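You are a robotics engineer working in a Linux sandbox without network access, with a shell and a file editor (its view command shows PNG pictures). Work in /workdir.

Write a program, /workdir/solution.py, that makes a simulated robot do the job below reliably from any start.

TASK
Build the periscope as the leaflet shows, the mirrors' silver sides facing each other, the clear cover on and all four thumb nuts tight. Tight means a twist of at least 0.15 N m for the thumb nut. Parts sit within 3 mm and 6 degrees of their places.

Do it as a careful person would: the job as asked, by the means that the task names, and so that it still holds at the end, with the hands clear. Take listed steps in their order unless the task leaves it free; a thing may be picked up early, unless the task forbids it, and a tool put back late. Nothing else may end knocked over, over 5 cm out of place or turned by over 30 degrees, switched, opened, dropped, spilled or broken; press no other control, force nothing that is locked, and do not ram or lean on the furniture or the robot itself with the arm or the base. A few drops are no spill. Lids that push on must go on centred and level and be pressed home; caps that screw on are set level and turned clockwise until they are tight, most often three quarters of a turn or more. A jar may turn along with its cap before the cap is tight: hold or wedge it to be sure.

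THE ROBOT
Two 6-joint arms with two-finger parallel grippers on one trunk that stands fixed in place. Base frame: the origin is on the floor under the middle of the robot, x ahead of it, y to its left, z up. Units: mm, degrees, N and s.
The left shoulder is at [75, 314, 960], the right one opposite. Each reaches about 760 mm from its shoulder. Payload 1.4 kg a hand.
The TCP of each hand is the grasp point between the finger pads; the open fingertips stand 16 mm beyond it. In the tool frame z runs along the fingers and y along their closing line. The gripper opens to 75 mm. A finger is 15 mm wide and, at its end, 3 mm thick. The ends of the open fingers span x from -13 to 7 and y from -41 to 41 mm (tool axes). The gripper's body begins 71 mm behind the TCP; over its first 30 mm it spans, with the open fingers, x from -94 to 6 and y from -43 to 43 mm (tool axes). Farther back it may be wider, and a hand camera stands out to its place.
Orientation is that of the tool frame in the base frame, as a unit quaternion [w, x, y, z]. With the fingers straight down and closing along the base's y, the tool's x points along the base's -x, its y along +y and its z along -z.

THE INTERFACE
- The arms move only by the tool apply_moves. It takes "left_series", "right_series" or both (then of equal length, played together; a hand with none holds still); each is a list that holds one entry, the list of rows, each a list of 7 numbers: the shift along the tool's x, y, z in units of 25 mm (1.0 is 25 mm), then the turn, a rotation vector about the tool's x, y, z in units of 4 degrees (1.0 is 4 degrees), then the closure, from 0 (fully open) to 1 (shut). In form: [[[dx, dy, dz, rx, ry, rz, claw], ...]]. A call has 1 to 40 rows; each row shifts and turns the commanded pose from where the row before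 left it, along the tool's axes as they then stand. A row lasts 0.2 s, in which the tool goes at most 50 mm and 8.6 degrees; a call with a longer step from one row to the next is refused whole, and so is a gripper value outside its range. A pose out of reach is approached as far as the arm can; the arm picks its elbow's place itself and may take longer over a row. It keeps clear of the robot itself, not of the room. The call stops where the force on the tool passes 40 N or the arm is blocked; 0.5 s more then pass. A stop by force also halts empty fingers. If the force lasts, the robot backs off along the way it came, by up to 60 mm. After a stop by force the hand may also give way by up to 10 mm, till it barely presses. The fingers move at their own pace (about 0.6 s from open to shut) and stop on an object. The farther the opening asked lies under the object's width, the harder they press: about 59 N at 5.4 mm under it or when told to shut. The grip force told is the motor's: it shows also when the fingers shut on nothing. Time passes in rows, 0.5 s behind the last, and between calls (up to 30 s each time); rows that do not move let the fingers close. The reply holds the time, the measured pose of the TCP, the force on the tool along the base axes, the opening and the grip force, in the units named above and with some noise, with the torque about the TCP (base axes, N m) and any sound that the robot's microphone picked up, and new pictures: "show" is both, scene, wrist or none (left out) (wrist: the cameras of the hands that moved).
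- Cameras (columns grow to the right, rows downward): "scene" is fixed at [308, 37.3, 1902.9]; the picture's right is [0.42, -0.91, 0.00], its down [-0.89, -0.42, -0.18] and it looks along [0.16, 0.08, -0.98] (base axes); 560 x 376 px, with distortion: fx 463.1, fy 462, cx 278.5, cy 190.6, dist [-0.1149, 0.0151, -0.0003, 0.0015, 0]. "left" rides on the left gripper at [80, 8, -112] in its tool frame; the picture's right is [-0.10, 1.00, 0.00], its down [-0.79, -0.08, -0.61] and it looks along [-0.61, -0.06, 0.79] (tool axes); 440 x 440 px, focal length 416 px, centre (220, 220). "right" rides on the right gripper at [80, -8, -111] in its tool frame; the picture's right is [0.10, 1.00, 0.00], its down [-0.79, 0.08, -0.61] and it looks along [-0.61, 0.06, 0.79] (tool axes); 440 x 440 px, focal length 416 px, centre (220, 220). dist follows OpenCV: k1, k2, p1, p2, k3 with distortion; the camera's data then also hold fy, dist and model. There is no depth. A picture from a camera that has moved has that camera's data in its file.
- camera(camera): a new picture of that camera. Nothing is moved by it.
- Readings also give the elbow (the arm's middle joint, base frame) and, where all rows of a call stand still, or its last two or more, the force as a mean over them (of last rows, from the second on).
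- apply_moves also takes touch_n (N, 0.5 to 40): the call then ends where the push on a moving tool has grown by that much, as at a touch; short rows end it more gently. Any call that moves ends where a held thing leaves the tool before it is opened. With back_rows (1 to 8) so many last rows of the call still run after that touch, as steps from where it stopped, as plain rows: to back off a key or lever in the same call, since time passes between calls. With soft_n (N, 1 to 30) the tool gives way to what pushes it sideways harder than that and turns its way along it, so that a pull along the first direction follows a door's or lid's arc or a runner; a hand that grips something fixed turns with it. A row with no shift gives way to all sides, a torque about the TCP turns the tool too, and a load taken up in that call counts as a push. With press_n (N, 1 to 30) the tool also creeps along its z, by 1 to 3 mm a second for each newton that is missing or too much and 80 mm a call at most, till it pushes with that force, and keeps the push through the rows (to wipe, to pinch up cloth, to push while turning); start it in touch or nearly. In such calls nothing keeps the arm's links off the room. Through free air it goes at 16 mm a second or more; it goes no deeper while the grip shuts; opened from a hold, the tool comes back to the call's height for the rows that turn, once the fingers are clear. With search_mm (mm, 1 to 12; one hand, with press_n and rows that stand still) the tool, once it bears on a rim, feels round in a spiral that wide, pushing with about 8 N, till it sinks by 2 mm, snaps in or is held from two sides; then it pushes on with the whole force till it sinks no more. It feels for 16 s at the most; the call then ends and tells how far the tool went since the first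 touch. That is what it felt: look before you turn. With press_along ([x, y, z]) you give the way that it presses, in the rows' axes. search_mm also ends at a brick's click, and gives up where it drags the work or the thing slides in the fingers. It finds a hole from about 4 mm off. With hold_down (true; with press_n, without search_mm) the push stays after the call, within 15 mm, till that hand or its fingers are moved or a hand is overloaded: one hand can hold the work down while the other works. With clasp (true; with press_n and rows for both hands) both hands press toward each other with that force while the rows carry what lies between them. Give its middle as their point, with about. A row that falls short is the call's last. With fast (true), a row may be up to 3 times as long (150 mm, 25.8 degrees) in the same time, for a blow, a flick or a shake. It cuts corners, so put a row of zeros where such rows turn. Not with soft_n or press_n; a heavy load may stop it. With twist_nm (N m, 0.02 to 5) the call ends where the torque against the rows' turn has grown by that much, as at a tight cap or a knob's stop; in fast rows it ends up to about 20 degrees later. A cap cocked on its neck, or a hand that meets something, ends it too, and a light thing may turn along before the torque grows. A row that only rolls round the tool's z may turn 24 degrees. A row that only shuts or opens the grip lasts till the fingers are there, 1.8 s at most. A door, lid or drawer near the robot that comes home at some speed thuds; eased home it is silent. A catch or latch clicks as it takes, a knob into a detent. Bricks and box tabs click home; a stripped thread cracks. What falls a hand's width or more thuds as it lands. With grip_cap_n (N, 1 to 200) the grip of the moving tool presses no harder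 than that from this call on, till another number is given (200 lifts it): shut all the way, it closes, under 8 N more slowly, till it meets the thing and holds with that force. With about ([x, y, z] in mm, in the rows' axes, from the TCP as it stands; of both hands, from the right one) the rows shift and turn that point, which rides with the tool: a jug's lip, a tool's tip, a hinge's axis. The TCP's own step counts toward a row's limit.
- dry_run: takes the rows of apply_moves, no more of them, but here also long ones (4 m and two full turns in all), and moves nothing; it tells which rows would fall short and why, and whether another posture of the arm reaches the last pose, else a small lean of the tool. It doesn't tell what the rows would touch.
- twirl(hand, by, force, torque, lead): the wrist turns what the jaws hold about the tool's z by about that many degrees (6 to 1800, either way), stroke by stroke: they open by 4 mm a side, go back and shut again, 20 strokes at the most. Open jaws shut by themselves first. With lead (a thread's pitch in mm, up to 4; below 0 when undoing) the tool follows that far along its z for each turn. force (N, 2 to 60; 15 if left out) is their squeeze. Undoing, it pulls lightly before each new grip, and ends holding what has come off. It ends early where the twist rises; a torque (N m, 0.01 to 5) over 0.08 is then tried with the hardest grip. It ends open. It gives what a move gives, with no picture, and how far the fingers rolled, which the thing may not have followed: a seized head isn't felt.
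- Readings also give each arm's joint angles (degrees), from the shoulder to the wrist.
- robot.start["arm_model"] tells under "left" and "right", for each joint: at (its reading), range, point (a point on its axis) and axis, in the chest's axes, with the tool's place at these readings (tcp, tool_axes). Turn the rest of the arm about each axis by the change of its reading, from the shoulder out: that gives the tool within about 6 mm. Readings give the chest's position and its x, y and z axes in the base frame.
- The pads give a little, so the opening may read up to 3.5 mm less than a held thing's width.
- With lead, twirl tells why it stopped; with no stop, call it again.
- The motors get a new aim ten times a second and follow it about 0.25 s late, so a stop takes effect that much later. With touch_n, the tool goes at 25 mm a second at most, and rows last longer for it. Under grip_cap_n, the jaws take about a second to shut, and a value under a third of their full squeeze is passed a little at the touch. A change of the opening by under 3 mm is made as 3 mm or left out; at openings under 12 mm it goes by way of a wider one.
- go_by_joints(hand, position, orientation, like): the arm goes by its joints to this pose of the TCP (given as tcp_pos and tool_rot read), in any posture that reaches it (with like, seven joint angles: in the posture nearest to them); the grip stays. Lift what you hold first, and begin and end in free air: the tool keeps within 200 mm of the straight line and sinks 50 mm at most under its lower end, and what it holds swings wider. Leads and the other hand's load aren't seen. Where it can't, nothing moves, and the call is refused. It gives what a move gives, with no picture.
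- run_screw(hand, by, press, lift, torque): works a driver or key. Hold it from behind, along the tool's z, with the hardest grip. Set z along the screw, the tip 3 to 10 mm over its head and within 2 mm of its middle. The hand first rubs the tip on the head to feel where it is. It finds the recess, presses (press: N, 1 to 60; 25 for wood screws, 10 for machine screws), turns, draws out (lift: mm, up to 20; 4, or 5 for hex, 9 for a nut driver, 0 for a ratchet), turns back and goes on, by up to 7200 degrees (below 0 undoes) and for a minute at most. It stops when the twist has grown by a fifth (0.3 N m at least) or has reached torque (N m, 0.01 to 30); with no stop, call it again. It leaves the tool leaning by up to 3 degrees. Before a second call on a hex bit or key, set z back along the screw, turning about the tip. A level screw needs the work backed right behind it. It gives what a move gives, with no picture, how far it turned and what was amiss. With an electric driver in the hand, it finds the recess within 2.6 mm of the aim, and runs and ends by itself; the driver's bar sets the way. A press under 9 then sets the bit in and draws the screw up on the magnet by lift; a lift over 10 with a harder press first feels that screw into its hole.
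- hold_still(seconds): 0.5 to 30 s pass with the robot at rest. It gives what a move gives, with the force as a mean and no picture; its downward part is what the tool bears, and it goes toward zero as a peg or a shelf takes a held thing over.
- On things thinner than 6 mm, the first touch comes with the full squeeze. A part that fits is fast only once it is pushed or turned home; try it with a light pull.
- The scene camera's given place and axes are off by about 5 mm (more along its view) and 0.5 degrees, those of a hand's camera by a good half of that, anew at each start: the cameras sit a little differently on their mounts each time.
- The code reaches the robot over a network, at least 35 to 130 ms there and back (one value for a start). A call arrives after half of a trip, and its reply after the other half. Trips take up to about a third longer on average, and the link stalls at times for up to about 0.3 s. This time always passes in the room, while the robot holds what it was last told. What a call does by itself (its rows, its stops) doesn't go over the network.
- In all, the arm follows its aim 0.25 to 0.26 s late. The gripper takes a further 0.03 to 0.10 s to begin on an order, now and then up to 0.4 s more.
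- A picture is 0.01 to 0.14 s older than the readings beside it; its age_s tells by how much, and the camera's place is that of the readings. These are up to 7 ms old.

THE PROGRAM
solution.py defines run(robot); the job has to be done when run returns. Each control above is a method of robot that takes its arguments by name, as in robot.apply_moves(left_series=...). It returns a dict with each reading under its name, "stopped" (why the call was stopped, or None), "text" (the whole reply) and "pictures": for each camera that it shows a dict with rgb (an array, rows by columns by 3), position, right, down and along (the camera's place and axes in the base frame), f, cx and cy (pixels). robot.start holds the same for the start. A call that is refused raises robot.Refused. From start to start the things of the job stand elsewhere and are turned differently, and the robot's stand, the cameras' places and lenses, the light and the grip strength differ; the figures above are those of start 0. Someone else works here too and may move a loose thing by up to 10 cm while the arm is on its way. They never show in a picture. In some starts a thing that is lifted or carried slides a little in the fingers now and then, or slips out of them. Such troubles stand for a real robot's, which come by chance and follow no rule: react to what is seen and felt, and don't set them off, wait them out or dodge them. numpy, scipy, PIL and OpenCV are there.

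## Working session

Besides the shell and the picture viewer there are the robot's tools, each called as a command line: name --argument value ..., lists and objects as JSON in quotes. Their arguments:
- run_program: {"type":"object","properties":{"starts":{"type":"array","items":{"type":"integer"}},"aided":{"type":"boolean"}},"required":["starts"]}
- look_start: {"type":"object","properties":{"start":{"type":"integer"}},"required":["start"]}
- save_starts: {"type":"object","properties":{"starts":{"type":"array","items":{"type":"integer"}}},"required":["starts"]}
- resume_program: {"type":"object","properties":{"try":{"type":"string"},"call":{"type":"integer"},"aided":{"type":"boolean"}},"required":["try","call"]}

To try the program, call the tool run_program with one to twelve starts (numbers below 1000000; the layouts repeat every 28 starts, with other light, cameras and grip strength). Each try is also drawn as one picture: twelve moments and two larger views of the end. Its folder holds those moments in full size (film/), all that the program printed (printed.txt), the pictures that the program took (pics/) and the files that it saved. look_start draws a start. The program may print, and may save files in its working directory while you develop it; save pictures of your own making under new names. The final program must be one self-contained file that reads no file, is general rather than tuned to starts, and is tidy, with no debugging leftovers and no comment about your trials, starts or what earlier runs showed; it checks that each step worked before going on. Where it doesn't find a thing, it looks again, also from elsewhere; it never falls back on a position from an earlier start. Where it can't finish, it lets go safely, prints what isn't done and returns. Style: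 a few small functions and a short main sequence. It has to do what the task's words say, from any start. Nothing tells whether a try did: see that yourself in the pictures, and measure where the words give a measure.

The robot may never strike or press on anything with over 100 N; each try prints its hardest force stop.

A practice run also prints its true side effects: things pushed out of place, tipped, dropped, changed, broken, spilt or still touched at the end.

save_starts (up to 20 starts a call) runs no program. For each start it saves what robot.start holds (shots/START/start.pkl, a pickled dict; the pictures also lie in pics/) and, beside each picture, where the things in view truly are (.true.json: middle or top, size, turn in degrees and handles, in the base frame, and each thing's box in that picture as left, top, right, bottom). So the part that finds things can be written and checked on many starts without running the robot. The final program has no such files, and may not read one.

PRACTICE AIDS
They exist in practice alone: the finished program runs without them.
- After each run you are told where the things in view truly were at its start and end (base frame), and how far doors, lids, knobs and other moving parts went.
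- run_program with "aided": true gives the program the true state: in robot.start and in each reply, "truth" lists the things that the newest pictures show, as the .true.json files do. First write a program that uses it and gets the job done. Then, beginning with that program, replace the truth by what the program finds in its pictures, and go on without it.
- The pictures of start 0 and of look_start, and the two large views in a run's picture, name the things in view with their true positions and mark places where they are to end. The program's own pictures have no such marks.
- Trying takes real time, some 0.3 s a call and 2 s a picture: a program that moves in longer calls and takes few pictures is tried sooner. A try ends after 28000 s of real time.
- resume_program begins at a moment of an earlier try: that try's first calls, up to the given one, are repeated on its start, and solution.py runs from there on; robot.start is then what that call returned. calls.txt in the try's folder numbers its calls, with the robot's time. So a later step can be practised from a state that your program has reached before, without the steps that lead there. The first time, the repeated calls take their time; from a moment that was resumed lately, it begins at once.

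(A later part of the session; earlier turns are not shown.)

```bash
cd /workdir; sed -n 1,180p src/b_see.py
```

```text
# ---------------------------------------------------------------- pictures

def sample(image, pixels):
    """Values of an image at any array of pixel positions; NaN outside it."""
    flat = np.asarray(pixels, np.float32).reshape(-1, 2)
    padded = np.pad(flat, ((0, -len(flat) % 1024 + 1024), (0, 0))).reshape(-1, 1024, 2)
    values = cv2.remap(image, padded, None, cv2.INTER_LINEAR, borderValue=(np.nan,) * 4)
    return values.reshape(-1, *image.shape[2:])[:len(flat)].reshape(
        pixels.shape[:-1] + image.shape[2:])


def traits(rgb):
    """How much each colour looks like each kind of thing; a step of 1 is a clear difference."""
    r, g, b = np.moveaxis(rgb, -1, 0)
    total = r + g + b + 30
    light = np.log(total) / 0.25
    return np.stack([-light, light, (r - b) / total / 0.05, (r + g - 2 * b) / total / 0.15,
                     (g - r) / total / 0.08, (b - r) / total / 0.05, (r - g) / total / 0.1,
                     (b - r) / total / 0.03], -1)


TRAIT = {name: k for k, name in enumerate(
    ("dark", "light", "wood", "end wall", "long wall", "pane", "mirror", "steel"))}


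class View:
    """A hand camera's picture, with the arm's state at that moment."""

    def __init__(self, arm, picture):
        self.arm, self.bent, self.opening = arm, arm.bent, arm.opening
        self.rgb = picture["rgb"].astype(np.float32) * arm.balance
        self.f, self.centre = picture["f"], np.array([picture["cx"], picture["cy"]]) - 0.5
        self.clear = self.rgb.copy()
        self.clear[self.hand_mask()] = np.nan

    @property
    def camera(self):
        return self.arm.chain(self.bent + self.arm.offsets)[0] @ self.arm.mount

    def pixels(self, T, points):
        """Where points lie in the picture, T being their frame as the camera sees it."""
        seen = apply(T, points)
        return seen[..., :2] / np.maximum(seen[..., 2:], 1) * self.f + self.centre

    def ground(self, pixel, z):
        """The point at height z that a pixel shows."""
        camera = self.camera
        ray = camera[:3, :3] @ np.r_[(pixel - self.centre) / self.f, 1]
        return camera[:3, 3] + ray * (z - camera[2, 3]) / min(ray[2], -0.05)

    def hand_mask(self):
        mask = np.zeros(self.rgb.shape[:2], np.uint8)
        pieces = [corners([50, 90, 6]) + [-40, 0, -64]]
        root = [[6, 32, -71], [6, -1, -71], [-85, -1, -71]]
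        for side in (1, -1):
            for points in (np.r_[FINGER_BACK[:2], FINGER_PAD, root[1:]],
                           np.r_[FINGER_BACK[1:], FINGER_PAD[2:], root]):
                pieces.append((points + [0, self.opening / 2, 0]) * [1, side, 1])
        for points in pieces:
            outline = self.pixels(inv(self.arm.mount), points).round().astype(np.int32)
            cv2.fillConvexPoly(mask, cv2.convexHull(outline), 1)
        return cv2.dilate(mask, np.ones((5, 5), np.uint8)) > 0

    def balance(self):
        """Gains that give the commonest light colour, the table's, its usual hue."""
        seen = self.clear[~np.isnan(self.clear[..., 0])] + 1
        seen = seen[(seen.sum(1) > 0.8 * np.median(seen.sum(1))) & (seen.max(1) < 250)]
        hues, bins = np.log(seen[:, ::2] / seen[:, 1:2]), np.arange(-0.3, 0.3, 0.005)
        counts = cv2.GaussianBlur(np.histogram2d(*hues.T, bins)[0], (0, 0), 2)
        red, blue = bins[list(np.unravel_index(counts.argmax(), counts.shape))]
        return np.exp([0.05 - red, 0, -0.125 - blue], dtype=np.float32)

    def from_above(self, image, z, grid, tip=0):
        """An image of this view redrawn on a level grid at height z."""
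        points = np.dstack([grid, np.full(grid.shape[:2], z)])
        return np.nan_to_num(sample(image, self.pixels(inv(self.camera @ turn(x=tip)), points)))


class Edges:
    """Points along a model's edges: direction, outward side, the trait inside, and precision."""

    def __init__(self):
        self.rows = np.zeros((0, 11))

    def add(self, a, b, outward, trait, blur=1.0, spacing=4.0):
        a, b = np.asarray(a, float), np.asarray(b, float)
        length = norm(b - a)
        inset = min(2.0, 0.3 * length) / length
        shares = np.linspace(inset, 1 - inset, max(3, int(length / spacing)))
        self.put(a + np.outer(shares, b - a), unit(b - a), outward, trait, blur)

    def put(self, points, along, outward, trait, blur=1.0):
        rows = np.zeros((len(points), 11))
        rows[:, :3], rows[:, 3:6], rows[:, 6:9] = points, along, outward
        rows[:, 9:] = TRAIT[trait], blur
        self.rows = np.r_[self.rows, rows]

    def add_circle(self, radius, z, trait, blur=1.0, count=36, bulge=0):
        angles = np.radians(np.arange(count) * 360 / count)
        out = np.c_[np.cos(angles), np.sin(angles), 0 * angles]
        self.put(out * radius + UP * z, np.cross(UP, out), unit(out + UP * bulge), trait, blur)

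    def add_box(self, T, half, eye, trait, blur=1.0, rounded=0.0, floor=False, spacing=4.0):
        """The outline of a box as it is seen from eye."""
        eye, core = apply(inv(T), eye), np.array(half) - rounded
        for k, i, j in ((0, 1, 2), (1, 2, 0), (2, 0, 1)):
            for si, sj in product((1, -1), repeat=2):
                middle, along = np.zeros(3), np.eye(3)[k] * core[k]
                middle[i], middle[j] = si * core[i], sj * core[j]
                both_or_none = (si * eye[i] > core[i]) == (sj * eye[j] > core[j])
                if both_or_none or (middle[2] < 0 and not floor):
                    continue
                out = unit(np.cross(along, middle - eye))
                out *= np.sign(out @ middle)
                a, b = apply(T, middle + out * rounded + [along, -along])
                self.add(a, b, T[:3, :3] @ out, trait, blur, spacing)

    def hide(self, T, half, eye):
        """Drops the points that lie behind a box."""
        eye, points = apply(inv(T), eye), apply(inv(T), self.rows[:, :3])
        ways = points - eye + 1e-9
        ends = np.sort([(-np.array(half) - eye) / ways, (half - eye) / ways], axis=0)
        enter, leave = ends[0].max(1), ends[1].min(1)
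        outside = (abs(points) > half).any(1)
        self.rows = self.rows[~((enter < leave) & (enter < 1) & (leave > 0) & outside)]

    def drawn(self, view, T):
        """Pixel positions and outward normals."""
        points, along, outward = self.rows[:, :3], self.rows[:, 3:6], self.rows[:, 6:9]
        at = view.pixels(T, points)
        normal = unit((view.pixels(T, points + along) - at)[:, ::-1] * [-1, 1])
        side = ((view.pixels(T, points + outward) - at) * normal).sum(1, keepdims=True)
        return at, normal * np.where(side < 0, -1, 1)

    def own_trait(self, rgb):
        kinds = self.rows[:, 9].astype(int)
        return traits(rgb)[np.arange(len(kinds)), ..., kinds]

    def contrast(self, image, at, normal):
        """How well each point parts inside from outside; at may hold many trials per point."""
        step = normal[:, None] * 2.5
        inside, outside = (self.own_trait(sample(image, at + s)) for s in (-step, step))
        return np.nan_to_num(np.clip(inside - outside, -0.5, 1.5))

    def best_shift(self, view, T, reach):
        """The shift in pixels that best lays the edges on the picture's."""
        at, normal = self.drawn(view, T)
        trials = np.array(list(product(np.arange(-reach, reach + 0.1, 2), repeat=2)))
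        score = self.contrast(view.clear, at[:, None] + trials, normal).sum(0)
        return trials[(score * (1 - norm(trials, axis=1) / 100)).argmax()]

    def seek(self, image, at, normal, reach):
        """The picture's edge across each point, whether there is one, and whether it is in view."""
        steps = np.arange(-reach - 2, reach + 2.01, 0.5)
        line = at[:, None] + normal[:, None] * steps[:, None]
        beside = normal[:, None, ::-1] * [-1, 1]
        rgb = sum(sample(image, line + beside * k) for k in (-1, 0, 1)) / 3
        trait = self.own_trait(rgb)
        fall = np.nan_to_num(trait[:, :-8] - trait[:, 8:])
        slope = np.nan_to_num(norm(rgb[:, 2:] - rgb[:, :-2], axis=2))
        before, peak, after = slope[:, 2:-4], slope[:, 3:-3], slope[:, 4:-2]
        merit = np.sqrt(peak) * np.clip(fall, 0, 2) * (peak >= before) * (peak >= after)
        best = np.arange(len(at)), (merit * np.exp(-0.5 * (steps[4:-4] / reach) ** 2)).argmax(1)
        a, b, c = before[best], peak[best], after[best]
        offset = steps[4:-4][best[1]] + 0.25 * (a - c) / np.minimum(a - 2 * b + c, -1e-6)
        in_view = ~np.isnan(trait[:, len(steps) // 2 + np.array([-4, 4])]).any(1)
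        return at + normal * offset[:, None], (fall[best] > 0.6) & (merit[best] > 0), in_view


def fit(view, edges, frame, mean, spread, reaches, start=None, image=None):
    """Moves the parameters of frame(v) until the edges lie on the picture's.

    Returns them, their covariance, and how many points agree out of how many in view."""
    image = view.clear if image is None else image
    v, prior = np.array(mean if start is None else start, float), inv(spread)
    if not len(edges.rows):
        return v, spread, 0, 0
    points, blur = edges.rows[:, :3], edges.rows[:, 10]
```

```bash
cd /workdir; cat src/e_parts.py src/g_main.py
```

```text
# ---------------------------------------------------------------- walls, panes and mirrors

def part_ways(bench, groove):
    """Ways to fill a groove: the slot, and the tool's poses in the rack's and the board's frame."""
    kind, rack = GROOVES[groove][0], bench.rack
    ways = []
    for lean, slot, flip, half_turn in product((0, 10, 20), np.flatnonzero(rack.filled), (0, 180),
                                               (False, True)):
        if SLOTS[slot][0] == kind and bench.mirror_turned.get(slot, half_turn) == half_turn:
            ways.append((slot, rack.seat(slot) @ part_hold(flip, lean),
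                         bench.board.seat(groove) @ part_hold(flip + 180 * half_turn, lean)))
    return ways


def slot_room(arm, rack_poses, T):
    return arm.room(rack_poses @ T, raised(rack_poses @ T, 20))


def groove_room(arm, board_poses, T):
    return arm.room(*[raised(board_poses @ T @ turn(y=pitch), height)
                      for pitch, height in product((5, -5), (0, 55))])


def can_fill(bench, grooves, poses, spare):
    """At which of these poses of the board the left arm can fill some grooves."""
    good = np.ones(len(poses), bool)
    for groove in grooves:
        ways = part_ways(bench, groove)
        near = [way for way in ways if slot_room(bench.left, bench.rack.pose, way[1]) > 4]
        good &= np.max([groove_room(bench.left, poses, T) for _, _, T in near or ways], 0) > spare
    return good


def near_home(bench, poses, within):
    """At which of these poses the rack is near where it was found, and turned as it was."""
    return (norm(poses[:, :2, 3] - bench.home[:2], axis=1) < within) & (
        abs(wrap(bearing(poses[:, :2, 0].T) - bench.home[2])) < 5 + within / 20)


def plan_part(bench, groove):
    """Brings the board and the rack into reach, and chooses a way to fill a groove."""
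    arm, rack, board = bench.left, bench.rack, bench.board
    empty = np.flatnonzero(np.logical_not(board.filled))
    if not all(part_ways(bench, k) for k in empty):
        raise Failed("a part is missing from the rack")
    bring(bench, board,
          lambda *at: can_fill(bench, empty, *at) & can_cover(bench, *at),
          lambda *at: can_fill(bench, empty, *at), lambda *at: can_fill(bench, [groove], *at))
    ways = [way for way in part_ways(bench, groove) if groove_room(arm, board.pose, way[2]) > 2]
    bring(bench, rack, lambda poses, spare: near_home(bench, poses, 130 - 5 * spare) & (
        np.max([slot_room(arm, poses, T) for _, T, _ in ways], 0) > spare))
    return max(ways, key=lambda way: min(
        slot_room(arm, rack.pose, way[1]), groove_room(arm, board.pose, way[2]), 6))


def draw_out(bench, tray, k, T):
    """Takes the part out of slot k."""
    arm = choose(bench, bench.left)
    arm.claw = 0.4
    approach(bench, arm, tray, T, (100, 35))
    grasp(arm, tray.seen @ T, THICK, 30)
    tray.filled[k] = False
    bench.loosen(tray, 1.5)
    lift(arm, 100)


def insert(bench, tray, k, T):
    """Sets the held part into slot k, where the tool will have about pose T: one corner goes in
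    first, slides to the slot's end, and the rest is lowered after it."""
    arm, kind, seat = bench.left, tray.slots[k][0], tray.seat(k)
    toward = -seat[:3, 3] if kind == "pane" else T[:3, 0]
    lead = np.sign(toward @ seat[:3, 0] + 1e-6)
    corner, hold = shift(lead * LENGTH[kind] / 2, 0, -HEIGHT / 2), inv(seat) @ T

    def tool(inset, aside, height, pitch):
        tilted = shift(-lead * inset, aside, height) @ turn(y=lead * pitch)
        return seat @ corner @ tilted @ inv(corner) @ hold

    def go(*points):
        """Returns where the leading corner then is: inset, aside and above the slot's floor."""
        arm.move(*[tray.seen @ tool(*point) for point in points], step=2.5)
        say('  corner', np.array(points[-1]), twist(inv(tray.seen @ seat @ corner) @ arm.pose @ inv(hold) @ corner), arm.force)
        return (inv(tray.seen @ seat @ corner) @ arm.pose @ inv(hold) @ corner)[:3, 3] * [-lead, 1, 1]

    views = approach(bench, arm, tray, tool(4, 0, 0, 5), (100, 65, 22),
                     (inv(hold), part_half(kind) + 2))
    hold = in_hand(views, lambda eye: held_part_edges(kind, hold, eye), hold, masked=False)
    say('in hand', kind, twist(inv(T) @ seat @ hold))
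    arm.settle(tray.seen @ tool(4, 0, 14, 5))
    bench.loosen(tray, 3)
    aside = 0.0
    for guess in (0, 0, 1.5, -1.5, 3, -3):
        _, reached, height = go((4, aside + guess, 13.5, 5), (4, aside + guess, 3.5, 5))
        if height < SUNK - 2:
            break
        aside += guess - reached
    for push in (6, 11, 16):
        if go((-push, aside, 6.5, 5))[0] < -0.8:
            break
    go((-push, aside, 5, 0), (-push, aside, 1, 0), (-1, 0, 0, 0), (-1, 0, -3.5, 0))
    feet = apply(arm.pose @ inv(hold), corners(part_half(kind))[1::2])[:, 2]
    say('  feet', feet - (tray.seen @ seat @ corner)[2, 3])
    if feet.max() > (tray.seen @ seat @ corner)[2, 3] + SUNK / 2:
        arm.relax()
        leave(arm, 85)
        return False
    release(arm, 20, 95)
    tray.filled[k] = True
    return True


def stands_well(bench, groove, view):
    off, share = seating(view, bench.board, groove)
    say('seating', groove, off, share)
    return share > 0.5 and abs(off[2]) < 2.5 and norm(off[3:]) < 4


def set_part(bench, groove):
    """Fills a groove from the rack, or sets the part that is in it anew."""
    arm, board = bench.left, bench.board
    if board.filled[groove]:
        holds = [board.seat(groove) @ part_hold(*way) for way in product((0, 180), (0, 10, 20))]
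        bring(bench, board, lambda poses, spare: np.max(
            [groove_room(arm, poses, T) for T in holds], 0) > spare)
        pick = put = max(holds, key=lambda T: min(groove_room(arm, board.pose, T), 6))
        tray, slot = board, groove
    else:
        tray, (slot, pick, put) = bench.rack, plan_part(bench, groove)
    draw_out(bench, tray, slot, pick)
    try:
        if not any(insert(bench, board, groove, put) for _ in range(3)):
            raise Failed(f"the {GROOVES[groove][0]} does not go into its groove")
    except Failed:
        if arm.origin is not None:
            any(insert(bench, tray, slot, pick) for _ in range(3))
        raise
    arm.grip(75)
    view = arm.look()
    if not (bench.measure(view, board) and stands_well(bench, groove, view)):
        raise Failed(f"the {GROOVES[groove][0]} does not stand well")


def put_rack_back(bench):
    bring(bench, bench.rack, lambda poses, spare: near_home(bench, poses, 50 - 5 * spare))


# ---------------------------------------------------------------- the cover

def cover_ways(bench):
    """Ways to carry the cover: the tool's poses in the cover's and in the board's frame."""
    ways = [(cover_hold(flip, lean), COVER_SEAT @ cover_hold(other, lean))
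            for lean, flip, other in product((0, 10, 20, 30), (0, 180), (0, 180))]
    return [way for way in ways if bench.right.room(raised(bench.cover @ way[0], 15)) > 3] or ways


def can_cover(bench, poses, spare):
    """At which of these poses of the board the right arm can put the cover on."""
    return np.max([bench.right.room(raised(poses @ T, 25)) for _, T in cover_ways(bench)], 0) > spare


def lift_cover(bench, pick):
    """Takes the cover by its handle."""
    arm = choose(bench, bench.right)
    arm.travel(arm.above(bench.cover @ pick, 110))
    for height in (80, 30):
        arm.move(arm.above(bench.cover @ pick, height))
        cover, share = locate([arm.look()], cover_edges, bench.cover, [3, 3, 2, 1, 1, 1.5])
        if share < 0.5:
            leave(arm, 110 - height)
            raise Failed("the cover was not where it had been")
        bench.cover = cover
    grasp(arm, cover @ pick, 2 * HANDLE[1], 50)
    lift(arm, 130)


def thread_on(bench, T, height):
    """Lowers the held thing from the studs' tips, so far above, until the tool has pose T.
    Where it is held up, the hand stirs it in growing circles."""
    arm, goal = bench.right, bench.board.seen @ T
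    arm.settle(raised(goal, height + 3))
    bench.loosen(bench.board, 3)
    angles = np.radians(range(0, 361, 30))
    circle = np.c_[np.cos(angles), np.sin(angles), np.zeros((13, 3)), 0.4 * np.sin(2 * angles)]
    for radius in (0, 0, 3, 4, 6, 6, 8, 10):
        aim = raised(goal, max(height - 4, -1))
        arm.move(*[nudged(aim, radius * v) for v in circle[:1 + 12 * radius]], raised(aim, -4), step=3)
        height = gap(goal, arm.pose)[2]
        say('  thread', radius, gap(goal, arm.pose), arm.force, arm.reply['right_wrist_torque'])
        if height < 2:
            return True
    arm.relax()
    leave(arm, 60)
    return False


def fit_cover(bench):
    arm, board = bench.right, bench.board
    look_for_cover(bench)
    bring(bench, board, lambda *at: can_cover(bench, *at))
    pick, put = max(cover_ways(bench),
                    key=lambda way: min(arm.room(raised(board.pose @ way[1], 25)), 6))
    lift_cover(bench, pick)
    hold = inv(COVER_SEAT) @ put
    for _ in range(3):
        views = approach(bench, arm, board, put, (90, 55, 28), (inv(hold) @ HANDLE_PLACE, HANDLE + 2))
        seen = in_hand(views, cover_edges, hold)
        say('in hand cover', twist(inv(hold) @ seen))
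        if thread_on(bench, COVER_SEAT @ seen, STUD_TOP - COVER_SEAT[2, 3]):
            break
    else:
        raise Failed("the cover does not go over the studs")
    release(arm, 50, 80)
    arm.grip(75)
    view, board.covered = arm.look(), True
    if not bench.measure(view, board):
        view = find_tray(bench, arm, board)
    bench.cover, share = locate([view], cover_edges, board.seen @ COVER_SEAT, [2, 2, 4, 2, 2, 1])
    off = gap(board.seen @ COVER_SEAT, bench.cover)
    say('cover seat', off, share)
    if share > 0.5 and (off[2] > 3 or norm(off[3:5]) > 2):
        board.covered = False
        raise Failed("the cover does not lie flat")


# ---------------------------------------------------------------- the job

def clear_hand(arm):
    """Puts back what a hand carries, opens it and lifts it away from the work."""
    arm.command = arm.reading
    if arm.origin is not None:
        leave(arm, max(arm.origin[2, 3] + 130 - arm.pose[2, 3], 1))
        arm.travel(arm.above(arm.origin, 130))
        arm.move(*[arm.above(arm.origin, height) for height in (90, 50, 15, 0)], step=10)
        arm.origin = None
    if arm.pose[2, 3] < 900:
        arm.grip(min(arm.opening + 14, 75))
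        leave(arm, 910 - arm.pose[2, 3])
    arm.grip(75)


def attempt(bench, step, *details):
    """Does a step, starting it anew a few times if need be; tells whether it worked."""
    for _ in range(5):
        try:
            step(bench, *details)
            return True
        except (Failed, bench.robot.Refused) as trouble:
            print(f"{step.__name__}: {trouble}")
            say('FAILED', step.__name__, details, trouble)
        for arm in (bench.left, bench.right):
            with suppress(Failed, bench.robot.Refused):
                clear_hand(arm)
    return False


def job():
    parts = [(f"the {GROOVES[k][0]} in groove {k + 1}", set_part, k) for k in range(len(GROOVES))]
    return [("finding the things", survey), *parts[:4], ("the rack in its place", put_rack_back),
            *parts[4:], ("the cover", fit_cover),
            *[(f"thumb nut {k + 1}", fit_nut) for k in range(len(STUDS))],
            *[("tightening a thumb nut", tighten_nut)] * 2 * len(STUDS)]


def run(robot):
    bench, steps = Bench(robot), job()
    while steps and attempt(bench, *steps[0][1:]):
        say('DONE', steps.pop(0)[0])
        keep(bench, steps)
    for arm in (bench.left, bench.right):
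        with suppress(Failed, robot.Refused):
            rest(arm)
    print("Not done: " + "; ".join(step[0] for step in steps) if steps else "The periscope is built.")
```

```bash
cd /workdir; cat src/f_nuts.py; cat dev/hook.py dev/d.sh dev/n.sh dev/res.sh dev/ed.py; ls dev runs | head -100
```

```text
# ---------------------------------------------------------------- finding the loose nuts

def off_tray(tray, point):
    """How far a point lies outside a tray's outline; below zero inside."""
    return (abs(apply(inv(tray.pose), point)[:2]) - tray.half[:2]).max()


def spots_in(bench, view):
    """Points where a view may show loose nuts, and their pixels."""
    spots = []
    for pixel in dark_spots(view):
        on_mat = off_tray(bench.mat, view.ground(pixel, TABLE + 16)) < 0
        point = view.ground(pixel, (bench.mat.top if on_mat else TABLE) + 10)
        if norm(point - bench.right.root) < 760 and min(
                off_tray(tray, point) for tray in (bench.board, bench.rack)) > 0:
            spots.append((point, pixel))
    return spots


def look_for_nuts(bench, everywhere):
    """Lists the spots that may be nuts: sure ones first, of these the ones on the cover's board."""
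    arm, mat = choose(bench, bench.right), bench.mat
    arm.claw = 0.0
    views = [arm.look_at(mat.pose[:3, 3] + [x, y, 0], 340, aside) for x, y, aside in (
        (0, 0, 0), (150, -40, 0), (150, -150, 20), (0, -130, -20), (-80, -150, -30))]
    if sum(bench.measure(view, mat, anywhere=False) for view in views) < 2:
        if not bench.find_mat(views):
            look_for_mat(bench)
    if everywhere:
        views += sweep(bench, arm)
    points = [point for view in views for point, _ in spots_in(bench, view)]
    groups = []
    while points:
        near = max(([p for p in points if norm(p - q) < 22] for q in points), key=len)
        points = [p for p in points if not any(p is q for q in near)]
        groups.append((np.median(near, axis=0), len(near)))
    groups.sort(key=lambda group: (group[1] < 2, off_tray(mat, group[0]) > 0, group[0][0]))
    bench.spots = [point for point, count in groups if count > 1 or everywhere]
    say('spots', [(p.round(), n) for p, n in groups])


def examine(bench, point):
    """The pose of the nut near a point, or None; also the other spots that are seen near it."""
    arm = choose(bench, bench.right)
    arm.claw, views = 0.0, []
    for distance, aside in ((230, 40), (185, 0)):
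        views.append(arm.look_at(point, distance, aside, TABLE + 62))
        bench.measure(views[-1], bench.mat, anywhere=False)
        spots = sorted(spots_in(bench, views[-1]), key=lambda spot: norm(spot[0] - point))
        if not spots or norm(spots[0][0] - point) > 35:
            return None, []
        point, pixel = spots[0]
    beyond = off_tray(bench.mat, point)
    grounds = [bench.mat.top] * int(beyond < 12) + [TABLE] * int(beyond > -12)
    return find_nut(views, pixel, grounds), [other for other, _ in spots[1:]]


def next_nut(bench):
    for everywhere in (False, True):
        look_for_nuts(bench, everywhere)
        while bench.spots:
            nut, others = examine(bench, bench.spots.pop(0))
            if nut is not None:
                return nut, others
    raise Failed("no loose nut is to be seen")


# ---------------------------------------------------------------- picking a nut up

NUT_OPENING, LEANS = 40, np.arange(-38, 45, 2)


def obstacles(bench, others):
    """The periscope and the other nuts, as blocks."""
    blocks = [(raised(bench.board.pose, 80), bench.board.half, 5)]
    return blocks + [(raised(pose(point), 14), np.zeros(2), 16) for point in others + bench.spots]


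def steps_left(tilt):
    """About how many more grips a nut needs that is let go at this tilt."""
    return np.interp(tilt, [0, 20, 21, 67, 68, 90, 108, 109, 159, 160, 180],
                     [1, 1.5, 9, 9, 2.5, 2, 2.5, 9, 9, 3.5, 3])


def nut_grips(nut):
    """Grips by the rim or the faces: the nut's frame, the tool's pose, the width, and the share
    of the nut's side that the pads cover."""
    rim = [(nut @ turn(z=angle), 1, 0.0, 2 * NUT_BODY[0]) for angle in range(0, 360, 10)]
    faces = [(nut, 2, -2.5, NUT_BODY[2] - NUT_COLLAR[1])]
    touched = {1: np.outer(np.linspace(-6, 6, 9), UP), 2: np.pad(ring(np.array([4, 4]), 4), ((0, 0), (0, 1)))}
    ways = np.array([turn(y=-lean) @ shift(x, 0, depth - TIP)
                     for lean, x, depth in product(range(-36, 55, 4), (-2, 1, 4), (1, 3.5, 6))])
    for (frame, axis, middle, width), sign in [*product(rim, [1]), *product(faces, (1, -1))]:
        closing = sign * frame[:3, axis]
        if abs(closing[2]) < 0.45:
            down = unit(closing * closing[2] - UP)
            tools = pose(apply(frame, UP * middle), np.c_[np.cross(closing, down), closing, down]) @ ways
            x, _, z = np.moveaxis(apply(inv(tools) @ frame, touched[axis]), -1, 0)
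            shares = ((z < TIP - 1) & (x < 4.8) & (x > 0.89 * (z - TIP) - 4.3)).mean(1)
            yield from ((frame, T, width, share) for T, share in zip(tools, shares) if share > 0.4)


def choose_grip(bench, nut, others):
    """The grip that takes a nut safely and furthest toward standing flat side up.

    Returns the nut's frame, the tool's pose in it, the width, and the lean at which to set it down:
    None if it is fit for a stud as it is."""
    frames, tools, widths, shares = map(np.array, zip(*nut_grips(nut)))
    known = max(apply(bench.mat.pose, corners(bench.mat.half))[:, 0].max() + 10, nut[0, 3] + 30)
    blocks = obstacles(bench, others) + [
        bench.mat.block, (shift(z=TABLE), np.full(2, 2000), 0),
        (shift(known + 500, 0, TABLE + 90), np.array([500, 2000]), 0)]
    room = bench.right.room(tools, raised(tools, 10))
    clear = np.full(len(tools), -9.0)
    clear[room > 0] = clearance(apply(tools[room > 0], hand_outline(NUT_OPENING)), blocks)
    holds = inv(frames) @ tools
    ups = holds[:, 2, :3] @ np.array([facing(0, lean)[2, :3] for lean in LEANS]).T
    steps = steps_left(np.degrees(np.arccos(np.clip(ups, -1, 1))))
    ready = (nut[2, 2] > 0.999) & (abs(tools[:, 2, 1]) < 0.05) & (tools[:, 2, 0] < 0.1)
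    cost = np.where(ready, abs(tools[:, 2, 0]), steps.min(1))
    merit = (np.minimum(room, 4) + 5 * np.minimum(room - 1, 0) + np.minimum(clear, 3)
             + 4 * np.minimum(clear - 1.5, 0) + 4 * shares - 3 * abs(tools[:, 2, 1]) - 3 * cost)
    k = merit.argmax()
    say('grip', 'tilt %.0f' % np.degrees(np.arccos(min(nut[2, 2], 1))), nut[:3, 3], 'az %.0f lean %.0f side %.0f' % (bearing(-tools[k, :, 0]), -np.degrees(np.arcsin(tools[k, 2, 0])), np.degrees(np.arcsin(tools[k, 2, 1]))), 'room %.1f clear %.1f share %.2f cost %.2f w %.0f' % (room[k], clear[k], shares[k], cost[k], widths[k]), None if ready[k] else LEANS[steps[k].argmin()])
    if room[k] < 0 or clear[k] < -3:
        raise Failed("a nut lies where the hand cannot take it")
    return frames[k], holds[k], widths[k], None if ready[k] else LEANS[steps[k].argmin()]


def take_nut(bench, nut, hold, width):
    arm = bench.right
    arm.travel(arm.above(nut @ hold @ shift(z=-30), 25))
    arm.move(nut @ hold @ shift(z=-30))
    view = arm.look()
    bench.measure(view, bench.mat, anywhere=False)
    seen, share = locate([view], nut_edges, slid(view, nut_edges, nut), [3, 3, 3, 2, 2, 0.01])
    say('nut again', gap(nut, seen), share)
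    if share < 0.5:
        leave(arm, 60)
        raise Failed("the nut was not where it had been")
    nut = pose(view.ground(view.pixels(inv(view.camera), seen[:3, 3]), (nut + seen)[2, 3] / 2), nut[:3, :3])
    grasp(arm, nut @ hold, width, NUT_OPENING)
    lift(arm, 75)


def work_place(bench, others):
    """An upright pose on the cover's board where the hand has room to lean both ways."""
    places = np.array([pose(apply(bench.mat.pose, [x, y, 0])) @ turn(z=azimuth) for x, y, azimuth
                       in product(range(-90, 91, 30), range(-60, 61, 30), range(-120, 121, 15))])
    tools = [raised(places, 12) @ facing(0, lean) @ shift(z=4 - TIP) for lean in (LEANS[0], 0, LEANS[-1])]
    blocks = obstacles(bench, others)
    clear = np.min([clearance(apply(T, hand_outline(NUT_OPENING)), blocks) for T in tools], axis=0)
    room = bench.right.room(*tools, *[raised(T, 40) for T in tools])
    merit = np.minimum(np.minimum(room, clear / 2), 8) - places[:, 0, 3] / 200
    k = merit.argmax()
    say('work place', places[k, :3, 3], bearing(places[k, :, 0]), room[k], clear[k])
    return places[k]


def set_down(bench, hold, lean, others):
    """Sets the held nut on the cover's board with the hand at some lean; returns where."""
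    arm, place = bench.right, work_place(bench, others)
    tool = place @ facing(0, lean)
    nut = tool @ inv(hold)
    point = place[:3, 3] + UP * rest_height(np.degrees(np.arccos(np.clip(nut[2, 2], -1, 1))))
    tool = shift(*(point - nut[:3, 3])) @ tool
    arm.travel(arm.above(tool, 60))
    arm.settle(raised(tool, 5), 0.8, 2)
    arm.move(raised(tool, -1), step=3)
    say('set down', gap(tool, arm.pose), arm.force)
    arm.origin = None
    arm.grip(NUT_OPENING)
    arm.move(tool @ shift(z=-25), arm.above(tool @ shift(z=-25), 40))
    return point


def fetch_nut(bench):
    """Takes a nut, turning it flat side up first; returns the tool's pose in its frame."""
    nut, others = next_nut(bench)
    for _ in range(7):
        frame, hold, width, lean = choose_grip(bench, nut, others)
        take_nut(bench, frame, hold, width)
        if lean is None:
            return hold
        nut, others = examine(bench, set_down(bench, hold, lean, others))
        if nut is None:
            break
    raise Failed("the nut could not be turned flat side up")


# ---------------------------------------------------------------- screwing the nuts on

STROKE, PITCH = 70, 1.0
# Heights of a nut above the board: just set on, run down, and bearing on the cover.
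NUT_LOOSE, NUT_DOWN, NUT_HOME = 71.0, 66.9, 65.5
NUT_GRIP, NUT_TWIST = 25, 0.2


def over_stud(arm, board_poses, stud, swing):
    """The hand's pose for turning a nut, swung from the arm's own direction."""
    point = apply(board_poses @ shift(*stud), [UP * (NUT_HOME + 12)])[..., 0, :]
    azimuth = bearing(np.moveaxis(point - arm.root, -1, 0)) + swing
    return level(np.stack([point[..., 0], point[..., 1], azimuth], -1), point[..., 2]) @ facing(0)


def stud_room(bench, arm, board_poses, stud):
    """The degrees that an arm has to spare at a stud; none where it juts out over the table."""
    tools = [over_stud(arm, board_poses, stud, swing) for swing in (-STROKE, 0, STROKE)]
    return np.minimum(arm.room(*raised(np.array(tools), 12)), (tools[0][..., 0, 3] - bench.front + 85) / 4)


def reach_stud(bench, studs, arms):
    """One of these arms and a stud that it can work on; the board is moved if there is none."""
    def rooms(poses, studs=studs, arms=arms):
        return np.sort([np.max([stud_room(bench, arm, poses, stud) for arm in arms], axis=0)
                        for stud in studs], axis=0)

    def two(poses, spare):
        return rooms(poses)[-2:][0] > spare

    def all_four(poses, spare):
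        return two(poses, spare) & (rooms(poses, STUDS, (bench.left, bench.right))[0] > spare)

    if rooms(bench.board.pose)[-1] < 2.5:
        bring(bench, bench.board, all_four, two, lambda poses, spare: rooms(poses)[-1] > spare)
    return max(product(arms, studs), key=lambda way: stud_room(bench, way[0], bench.board.pose, way[1]))


def start_nut(bench, stud):
    """Fetches a nut and sets it on a stud."""
    arm, board = bench.right, bench.board
    hold = fetch_nut(bench)
    for _ in range(3):
        seats = np.array([shift(*stud, NUT_LOOSE) @ turn(z=angle) for angle in range(0, 360, 15)])
        tools = board.pose @ seats @ hold
        clear = clearance(apply(tools, hand_outline(NUT_OPENING)), [
            (board.pose @ COVER_SEAT @ raised(HANDLE_PLACE, HANDLE[2]), HANDLE, 0)])
        room = np.minimum(arm.room(tools, raised(tools, 15)), clear)
        board_ahead = unit(tools[:, :3, 3] - board.pose[:3, 3]) * tools[:, :3, 0]
        seat = seats[(np.minimum(room, 6) + 2 * np.minimum(board_ahead.sum(1), 0.3) + room / 100).argmax()]
        views = approach(bench, arm, board, seat @ hold, (60, 35, 16), (inv(hold), np.full(3, 14)))
        seen = in_hand(views, nut_edges, hold)
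        say('in hand nut', twist(inv(hold) @ seen))
        if thread_on(bench, seat @ seen, STUD_TOP - NUT_COLLAR[1] - NUT_LOOSE):
            release(arm, NUT_OPENING, 40)
            board.nuts[stud] = None
            return
    raise Failed("the nut does not go onto its stud")


def nut_height(bench, view, stud):
    """How high the nut on a stud stands above the board."""
    board = bench.board
    seat = board.seen @ shift(*stud, (NUT_LOOSE + NUT_HOME) / 2)
    nut, share = locate([view], nut_edges, seat, [0.4, 0.4, 4, 1, 1, 0.01], (14, 9, 6))
    say('nut height', (inv(bench.board.seen) @ nut)[:3, 3], share, nut[:2,3], bench.board.place)
    if share < 0.35:
        if board.nuts[stud] is None:
            del board.nuts[stud]
        raise Failed("the nut is not on its stud")
    return (inv(board.seen) @ nut)[2, 3]


def stroke(arm, way):
    """Turns a nut along a way and goes back; tells whether it held against the twist at once."""
    if not 2 * NUT_BODY[0] - 3.5 < arm.grip(0, NUT_GRIP) < 2 * NUT_BODY[0] + 1.5:
        raise Failed("the grip missed the nut")
    stopped = arm.move(*raised(way, -2.5), twist_nm=NUT_TWIST)["stopped"]
    reached = int(np.argmin([norm(gap(T, arm.pose)[3:]) for T in way]))
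    say('stroke', reached, gap(way[reached], arm.pose), arm.opening, arm.reply['right_wrist_torque'], arm.force)
    arm.grip(36)
    arm.move(*way[reached::-1])
    return "torque" in (stopped or "") and reached < len(way) / 2


def watch_nut(bench, arm, stud):
    """Brings a hand around the nut on a stud.  Yields the nut's height and the way of a stroke,
    after a new look each time."""
    board, way = bench.board, None
    choose(bench, arm).claw = 1 - NUT_OPENING / 75
    start = inv(board.pose) @ over_stud(arm, board.pose, stud, STROKE)
    view = approach(bench, arm, board, start, (45, 15))[-1]
    for _ in range(12):
        fresh = np.array([over_stud(arm, board.seen, stud, swing)
                          for swing in np.linspace(STROKE, -STROKE, 22)])
        if norm(gap(arm.pose, fresh[0])[:2]) > 12 or arm.room(*fresh) < 0:
            break
        height = nut_height(bench, view, stud)
        if way is None or norm(gap(way[0], fresh[0])[:2]) > 3.5:
            way = fresh
            arm.settle(way[0])
        yield height, way
        bench.loosen(board, 3)
        view = arm.look()
        if not bench.measure(view, board):
            break
    raise Failed("the nut does not go down, or the board has moved")


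def fit_nut(bench):
    """Sets a nut on and runs it down to just above the cover.  Tightened before the others are
    on, it would lever the cover up."""
    arm, board = bench.right, bench.board
    loose = [stud for stud in board.nuts if board.nuts[stud] is None]
    _, stud = reach_stud(bench, loose or [stud for stud in STUDS if stud not in board.nuts], [arm])
    if not loose:
        start_nut(bench, stud)
    for height, way in watch_nut(bench, arm, stud):
        strokes = round((height - NUT_DOWN) / PITCH * 180 / STROKE)
        if strokes < 1:
            break
        for _ in range(min(strokes, 4)):
            stroke(arm, way)
    board.nuts[stud] = 0
    leave(arm, 60)


def tighten_nut(bench):
    """Turns a nut until it has held against the twist twice.  Each nut has two such turns, as its
    neighbour's tightening may ease it."""
    turns = bench.board.nuts
    arm, stud = reach_stud(bench, [(x, y) for x, y in STUDS if turns[x, y] <= min(turns[x, -y], 1)],
                           (bench.left, bench.right))
    holds = 0
    for height, way in watch_nut(bench, arm, stud):
        if holds >= 2 and height < NUT_HOME + 1.5:
            break
        holds = holds + 1 if stroke(arm, way) else 0
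    turns[stud] += 1
    leave(arm, 60)
# ---- development hooks
import pickle as _pk, time as _time, traceback as _tb
np.set_printoptions(precision=2,suppress=True,linewidth=220)
_LOG=[];_OUT=[];_LAST=[];_N=[0]
def say(*a):
    with open('dbg.txt','a') as f: print(f'[{_N[0]}]',*a,file=f)
class _Rob:
    def __init__(s,r): s._r=r;s.start=r.start;s.Refused=r.Refused;_LOG.append(('start',{},r.start))
    def __getattr__(s,n):
        def f(**k):
            r=getattr(s._r,n)(**k);_LOG.append((n,k,r));_N[0]+=1
            ex=[l for l in r['text'].split('\n') if not l.startswith(('left_','right_','time_s','chest','left joints allow','right joints allow','taken','stops so far'))]
            sd=k.get('hand') or ('left' if 'left_series' in k else 'right' if 'right_series' in k else None)
            o={a:b for a,b in k.items() if 'series' not in a}
            if sd and sd+'_tcp_pos' in r: 
                with open('calls2.txt','a') as g: print(_N[0],r.get('time_s'),n,sd[0],o,r[sd+'_tcp_pos'],'F',r[sd+'_force'],'M',r[sd+'_wrist_torque'],'op',r[sd+'_opening'],r[sd+'_grasp_force'],r['stopped'] or '',ex or '',file=g)
            if ex or r['stopped']: say('  !',n,o,r['stopped'],ex)
            return r
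        return f
def overlay(view,edges,T,txt='',s=1):
    im=np.uint8(np.where(np.isnan(view.clear),view.rgb*.8+[25,0,25],view.rgb))[:,:,::-1]
    im=cv2.resize(im,None,fx=s,fy=s,interpolation=cv2.INTER_CUBIC)
    if edges is not None and len(edges.rows):
        at,n=edges.drawn(view,T);f,g,iv=edges.seek(view.clear,at,n,2)
        for p,q,ok,i in zip(at,f,g,iv):
            if i: cv2.circle(im,tuple(np.round((p+.5)*s-.5).astype(int)),1 if s>1 else 0,(0,255,0) if ok and norm(p-q)<1.3 else (255,0,0),-1)
    im=im[::-1,::-1].copy();cv2.putText(im,txt,(4,16),0,.5,(0,255,255),1);return im
_fit=fit
def fit(view,edges,frame,*a,**k):
    o=_fit(view,edges,frame,*a,**k);_LAST[:]=[view,edges,frame(o[0]),o[2],o[3]];return o
_measure=Bench.measure
def _m(self,view,tray,*a,**k):
    old=tray.place.copy();ok=_measure(self,view,tray,*a,**k)
    say('measure',view.arm.side[0],tray.name,ok,_LAST[3:],tray.place,'d',tray.place-old,'local',gap(tray.pose,tray.seen) if ok else '')
    cv2.imwrite(f'o{_N[0]:04d}_{tray.name}.jpg',overlay(*_LAST[:3],f'{_N[0]} {tray.name} {ok}'));return ok
Bench.measure=_m
def truth(r,name): return [t for t in r.get('truth',[]) if name in t['name']]
def guarded(main):
    def run(robot):
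        try: main(_Rob(robot))
        except Exception:
            say(_tb.format_exc());print(_tb.format_exc()[-700:])
        _pk.dump(_LOG,open('log.pkl','wb'))
    return run
if 'run' in globals(): run=guarded(run)
def _wrap(name,fmt):
    f=globals()[name]
    def g(*a,**k):
        r=f(*a,**k);say(name,*fmt(r,*a,**k));return r
    globals()[name]=g
_wrap('route',lambda r,b,t,s:(t.name,None) if r is None else (t.name,len(r),r[0],r[-1]))
_wrap('grasp',lambda r,arm,T,*a:(arm.side[0],gap(T,arm.pose),arm.opening))
def show(view,edges,T,name):
    import copy;v=copy.copy(view);v.clear=v.rgb;cv2.imwrite(f'o{_N[0]:04d}_{name}.jpg',overlay(v,edges,T,str(_N[0]),2))
_wrap('insert',lambda r,b,t,k,T,*a:(r,t.name,k))
_locate=locate
def locate(views,model,*a,**k):
    r=_locate(views,model,*a,**k)
    if len(views)==1: cv2.imwrite(f'o{_N[0]:04d}_loc.jpg',overlay(*_LAST[:3],f'{_N[0]} {r[1]:.2f}'))
    return r

_fn=find_nut
def find_nut(views,*a):
    T=_fn(views,*a);say('find_nut',None if T is None else (T[:3,3],T[:3,2]))
    v=views[-1];cv2.imwrite(f'o{_N[0]:04d}_nut.jpg',overlay(v,None if T is None else nut_edges(apply(inv(T),v.camera[:3,3])),None if T is None else inv(v.camera)@T,f'{_N[0]}'));return T
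_AK=('claw','balance','given_mount','command');_TK=('filled','covered','nuts','seen');_BK=('spread','cover','pulled','mirror_turned','spots')
def keep(b,steps):
    D=dict(start=_LOG[0][2],state=b.state,left=len(steps),n=_N[0],b={k:getattr(b,k) for k in _BK},
      arms=[{k:getattr(a,k) for k in _AK} for a in(b.left,b.right)],trays=[{k:getattr(a,k) for k in _TK} for a in(b.board,b.rack,b.mat)])
    _pk.dump(D,open(f'state_{_N[0]:04d}.pkl','wb'));say('TIME',b.left.reply['time_s'],b.right.reply['time_s'],'real %.0f cpu %.0f'%(_time.time()-_T0,_time.process_time()))
_T0=_time.time()
def restore(robot,f):
    D=_pk.load(open(f,'rb'));now=robot.start;robot.start=D['start'];_LOG[0]=('start',{},D['start']);b=Bench(robot);b.state[:]=D['state'];_N[0]=D['n']
    b.__dict__.update(D['b'])
    for o,d in zip((b.left,b.right,b.board,b.rack,b.mat),D['arms']+D['trays']): o.__dict__.update(d)
    for a in(b.left,b.right): a.take(now);a.command=a.reading
    return b,job()[-D['left']:] if D['left'] else []
#!/bin/bash
# usage: d.sh run [from] [to] : filtered debug log
awk -v a=${2:-0} -v b=${3:-99999} '{n=substr($1,2)+0; if(n>=a&&n<=b)print}' /workdir/runs/$1/dbg.txt | grep -v "${4:-\] measure.*True}" | cut -c1-${W:-170}
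#!/bin/bash
# nut stage summary
n=${2:-$(grep "DONE the cover" /workdir/runs/$1/dbg.txt | tr -d '[]' | cut -d' ' -f1)}
W=${W:-140} /workdir/dev/d.sh $1 $n ${3:-9999} "zzz" | grep -v "   estimate\|stroke\|measure.*cover's\|measure.*True\|  ! .*torque grew\|TIME\|find_nut\|nut again\|spots\|work place\|grasp r\|in hand nut\|set down"
#!/bin/bash
# res.sh RUN CALL COUNT
printf "STATE='/workdir/runs/$1/state_%04d.pkl';COUNT=$3\n" $2 > /workdir/dev/e6p.py
python /workdir/dev/build.py /workdir/dev/e6p.py /workdir/dev/${4:-e6}.py
import os
def sub(f,a,b,n=1):
    s=open(f).read(); assert a in s,(f,a); open(f,'w').write(s.replace(a,b,n))
def between(f,a,b,new):
    s=open(f).read(); i=s.index(a); j=s.index(b,i+1) if b else len(s); open(f,'w').write(s[:i]+new+s[j:])
A,B,C,D,E,F,G=['/workdir/src/'+n for n in sorted(os.listdir('/workdir/src'))][:7]
H='/workdir/dev/hook.py'
dev:
__pycache__
build.py
c0.py
c1.py
c2.py
c3.py
c4.py
c5.py
c6.py
c7.py
c8.py
core.py
d.sh
d007.pkl
d_true.pkl
e1.py
e2.py
e3.py
e4.py
e5.py
e6.py
e6p.py
ed.py
f1.py
f2.py
g1.py
h1.py
h2.py
hook.py
k1.py
k2.out
k2.py
lay.py
logs.py
m1.py
m2.py
m3.py
m4.py
m4b.py
m5.py
m6.py
m7.py
n.sh
n1.py
n2.py
n3.py
n4.py
prog.py
q1.py
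q2.py
q3.py
q4.py
q5.py
q6.py
q7.py
r1.py
replay.py
res.sh
sheet.py
t1.py
t2.py
t3.py
t4.py
vis.py

runs:
002_start1
004_start0
005_start12
005_start23
005_start7
006_start12
007_start0
007_start1
007_start10
007_start16
007_start18
007_start19
007_start21
007_start25
007_start26
007_start4
007_start8
007_start9
008_start7
009_start7
010_start7
011_start7
012_start7
013_start0
013_start26
013_start7
014_start0
014_start7
014_start9
015_start0
016_start0
016_start1
016_start10
```

```bash
cd /workdir; W=190 dev/d.sh 017_start0 0 9999 "   estimate\|corner\|measure.*True" | tail -60; ls runs/017_start0 | head -50
```

```text
[20] measure r board False [58, 572] [0. 0. 0.] d [0. 0. 0.] local 
[23] measure r board False [45, 253] [0. 0. 0.] d [0. 0. 0.] local 
[26] measure r board False [74, 551] [0. 0. 0.] d [0. 0. 0.] local 
[29] measure r board False [48, 440] [0. 0. 0.] d [0. 0. 0.] local 
[32] measure r board False [37, 351] [0. 0. 0.] d [0. 0. 0.] local 
[35] measure r board False [52, 401] [0. 0. 0.] d [0. 0. 0.] local 
[73] DONE finding the things
[73] TIME 73.8 112.4 real 161 cpu 17
[73] route board 9 [561.12 167.31  14.87] [481.12 117.31  44.87]
[85] grasp l [-0.26 -0.26 -1.84 -0.16  0.1   0.1 ] 16.2
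[111] grasp l [ 1.21  0.33  1.38  0.16 -0.14 -0.12] 7.0
[122] in hand end wall [-2.12  0.02  0.57  0.06  0.48  0.02]
[130]   feet [-0.16 -0.22  0.04 -0.02]
[133] insert True board 0
[136] seating 0 [-0.02 -0.02 -0.12  0.03  0.97 -0.24] 0.9803921568627451
[136] DONE the end wall in groove 1
[136] TIME 195.3 117.7 real 294 cpu 20
[151] grasp l [ 0.42  0.34  0.11  0.04 -0.2  -0.14] 7.2
[162] in hand end wall [-1.98  0.09 -0.21 -0.01  0.43  0.05]
[168]   feet [ 0.53  0.64 -0.07  0.04]
[171] insert True board 1
[174] seating 1 [-0.18 -0.07  0.33 -0.59 -0.69  0.33] 1.0
[174] DONE the end wall in groove 2
[174] TIME 246.5 117.7 real 371 cpu 21
[174] route rack 4 [551.39 394.84   0.68] [521.39 394.84  -5.32]
[185] grasp l [-0.67 -0.35 -2.33 -0.05 -0.01  0.21] 7.2
[211] grasp l [ 0.16  0.54  0.16 -0.04  0.07  0.06] 7.0
[222] in hand long wall [ 0.48 -0.1  -0.09  0.07  0.24 -0.09]
[229]   feet [-0.01  0.02  0.15  0.18]
[232] insert True board 2
[235] seating 2 [ 0.01  0.14  0.29 -0.03  0.34  0.17] 1.0
[235] DONE the long wall in groove 3
[235] TIME 320.0 117.7 real 482 cpu 23
[235] route rack 7 [523.36 393.16  -4.87] [463.36 393.16  -4.87]
[247] grasp l [ 0.24  0.36 -0.55 -0.15  0.47  0.11] 7.2
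[274] grasp l [-0.38 -1.06  1.11  0.06  0.01  0.01] 7.2
[286] in hand long wall [ 1.71 -0.03  1.77  0.    1.17 -0.06]
[298]   feet [4.05 4.08 8.   8.03]
[300] insert False board 3
[309] in hand long wall [ 0.94 -0.04  1.98  0.02  1.42 -0.07]
[318]   feet [ 0.97  0.98 -0.71 -0.69]
[321] insert True board 3
[324] seating 3 [-0.25  0.01  1.68 -0.21  2.67 -0.06] 1.0
[324] DONE the long wall in groove 4
[324] TIME 438.5 117.7 real 703 cpu 26
[324] route rack 10 [451.66 392.39  -5.24] [541.66 392.39   0.76]
[336] grasp l [-0.01  0.15 -0.51 -0.15  0.11  0.16] 7.2
[342]   ! apply_moves {} stopped in row 4 (left hand): the arm was blocked; the commanded pose is now the measured one ['stopped in row 4 (left hand): the arm was blocked; the commanded pose
[343]   ! apply_moves {} stopped in row 18 (left hand): the arm was blocked; the commanded pose is now the measured one ['stopped in row 18 (left hand): the arm was blocked; the commanded po
[353] route rack 8 [466.64 382.37  -6.04] [536.64 392.37  -0.04]
[371] FAILED put_rack_back () the grip missed
[375] route rack 8 [465.9  383.67  -5.79] [535.9  393.67   0.21]
[393] FAILED put_rack_back () the grip missed
[397] route rack 8 [465.86 384.04  -5.73] [535.86 394.04   0.27]
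[412] FAILED put_rack_back () the grip missed
[416] route rack 8 [465.81 384.27  -5.68] [535.81 394.27   0.32]
[430] FAILED put_rack_back () the grip missed
[434] route rack 8 [465.76 384.4   -5.65] [535.76 394.4    0.35]
[449] FAILED put_rack_back () the grip missed
calls.txt
calls2.txt
dbg.txt
film
film.png
log.pkl
o0007_rack.jpg
o0010_rack.jpg
o0013_rack.jpg
o0020_board.jpg
o0023_board.jpg
o0026_board.jpg
o0029_board.jpg
o0032_board.jpg
o0035_board.jpg
o0038_board.jpg
o0042_board.jpg
o0045_board.jpg
o0048_board.jpg
o0052_board.jpg
o0055_board.jpg
o0058_board.jpg
o0070_cover's board.jpg
o0073_loc.jpg
o0077_board.jpg
o0080_board.jpg
o0096_board.jpg
o0099_rack.jpg
o0102_rack.jpg
o0116_board.jpg
o0119_board.jpg
o0122_board.jpg
o0122_hand.jpg
o0136_board.jpg
o0136_loc.jpg
o0139_rack.jpg
o0142_rack.jpg
o0156_board.jpg
o0159_board.jpg
o0162_board.jpg
o0162_hand.jpg
o0174_board.jpg
o0174_loc.jpg
o0177_rack.jpg
o0180_rack.jpg
o0196_rack.jpg
o0199_rack.jpg
o0202_rack.jpg
o0216_board.jpg
o0219_board.jpg
```

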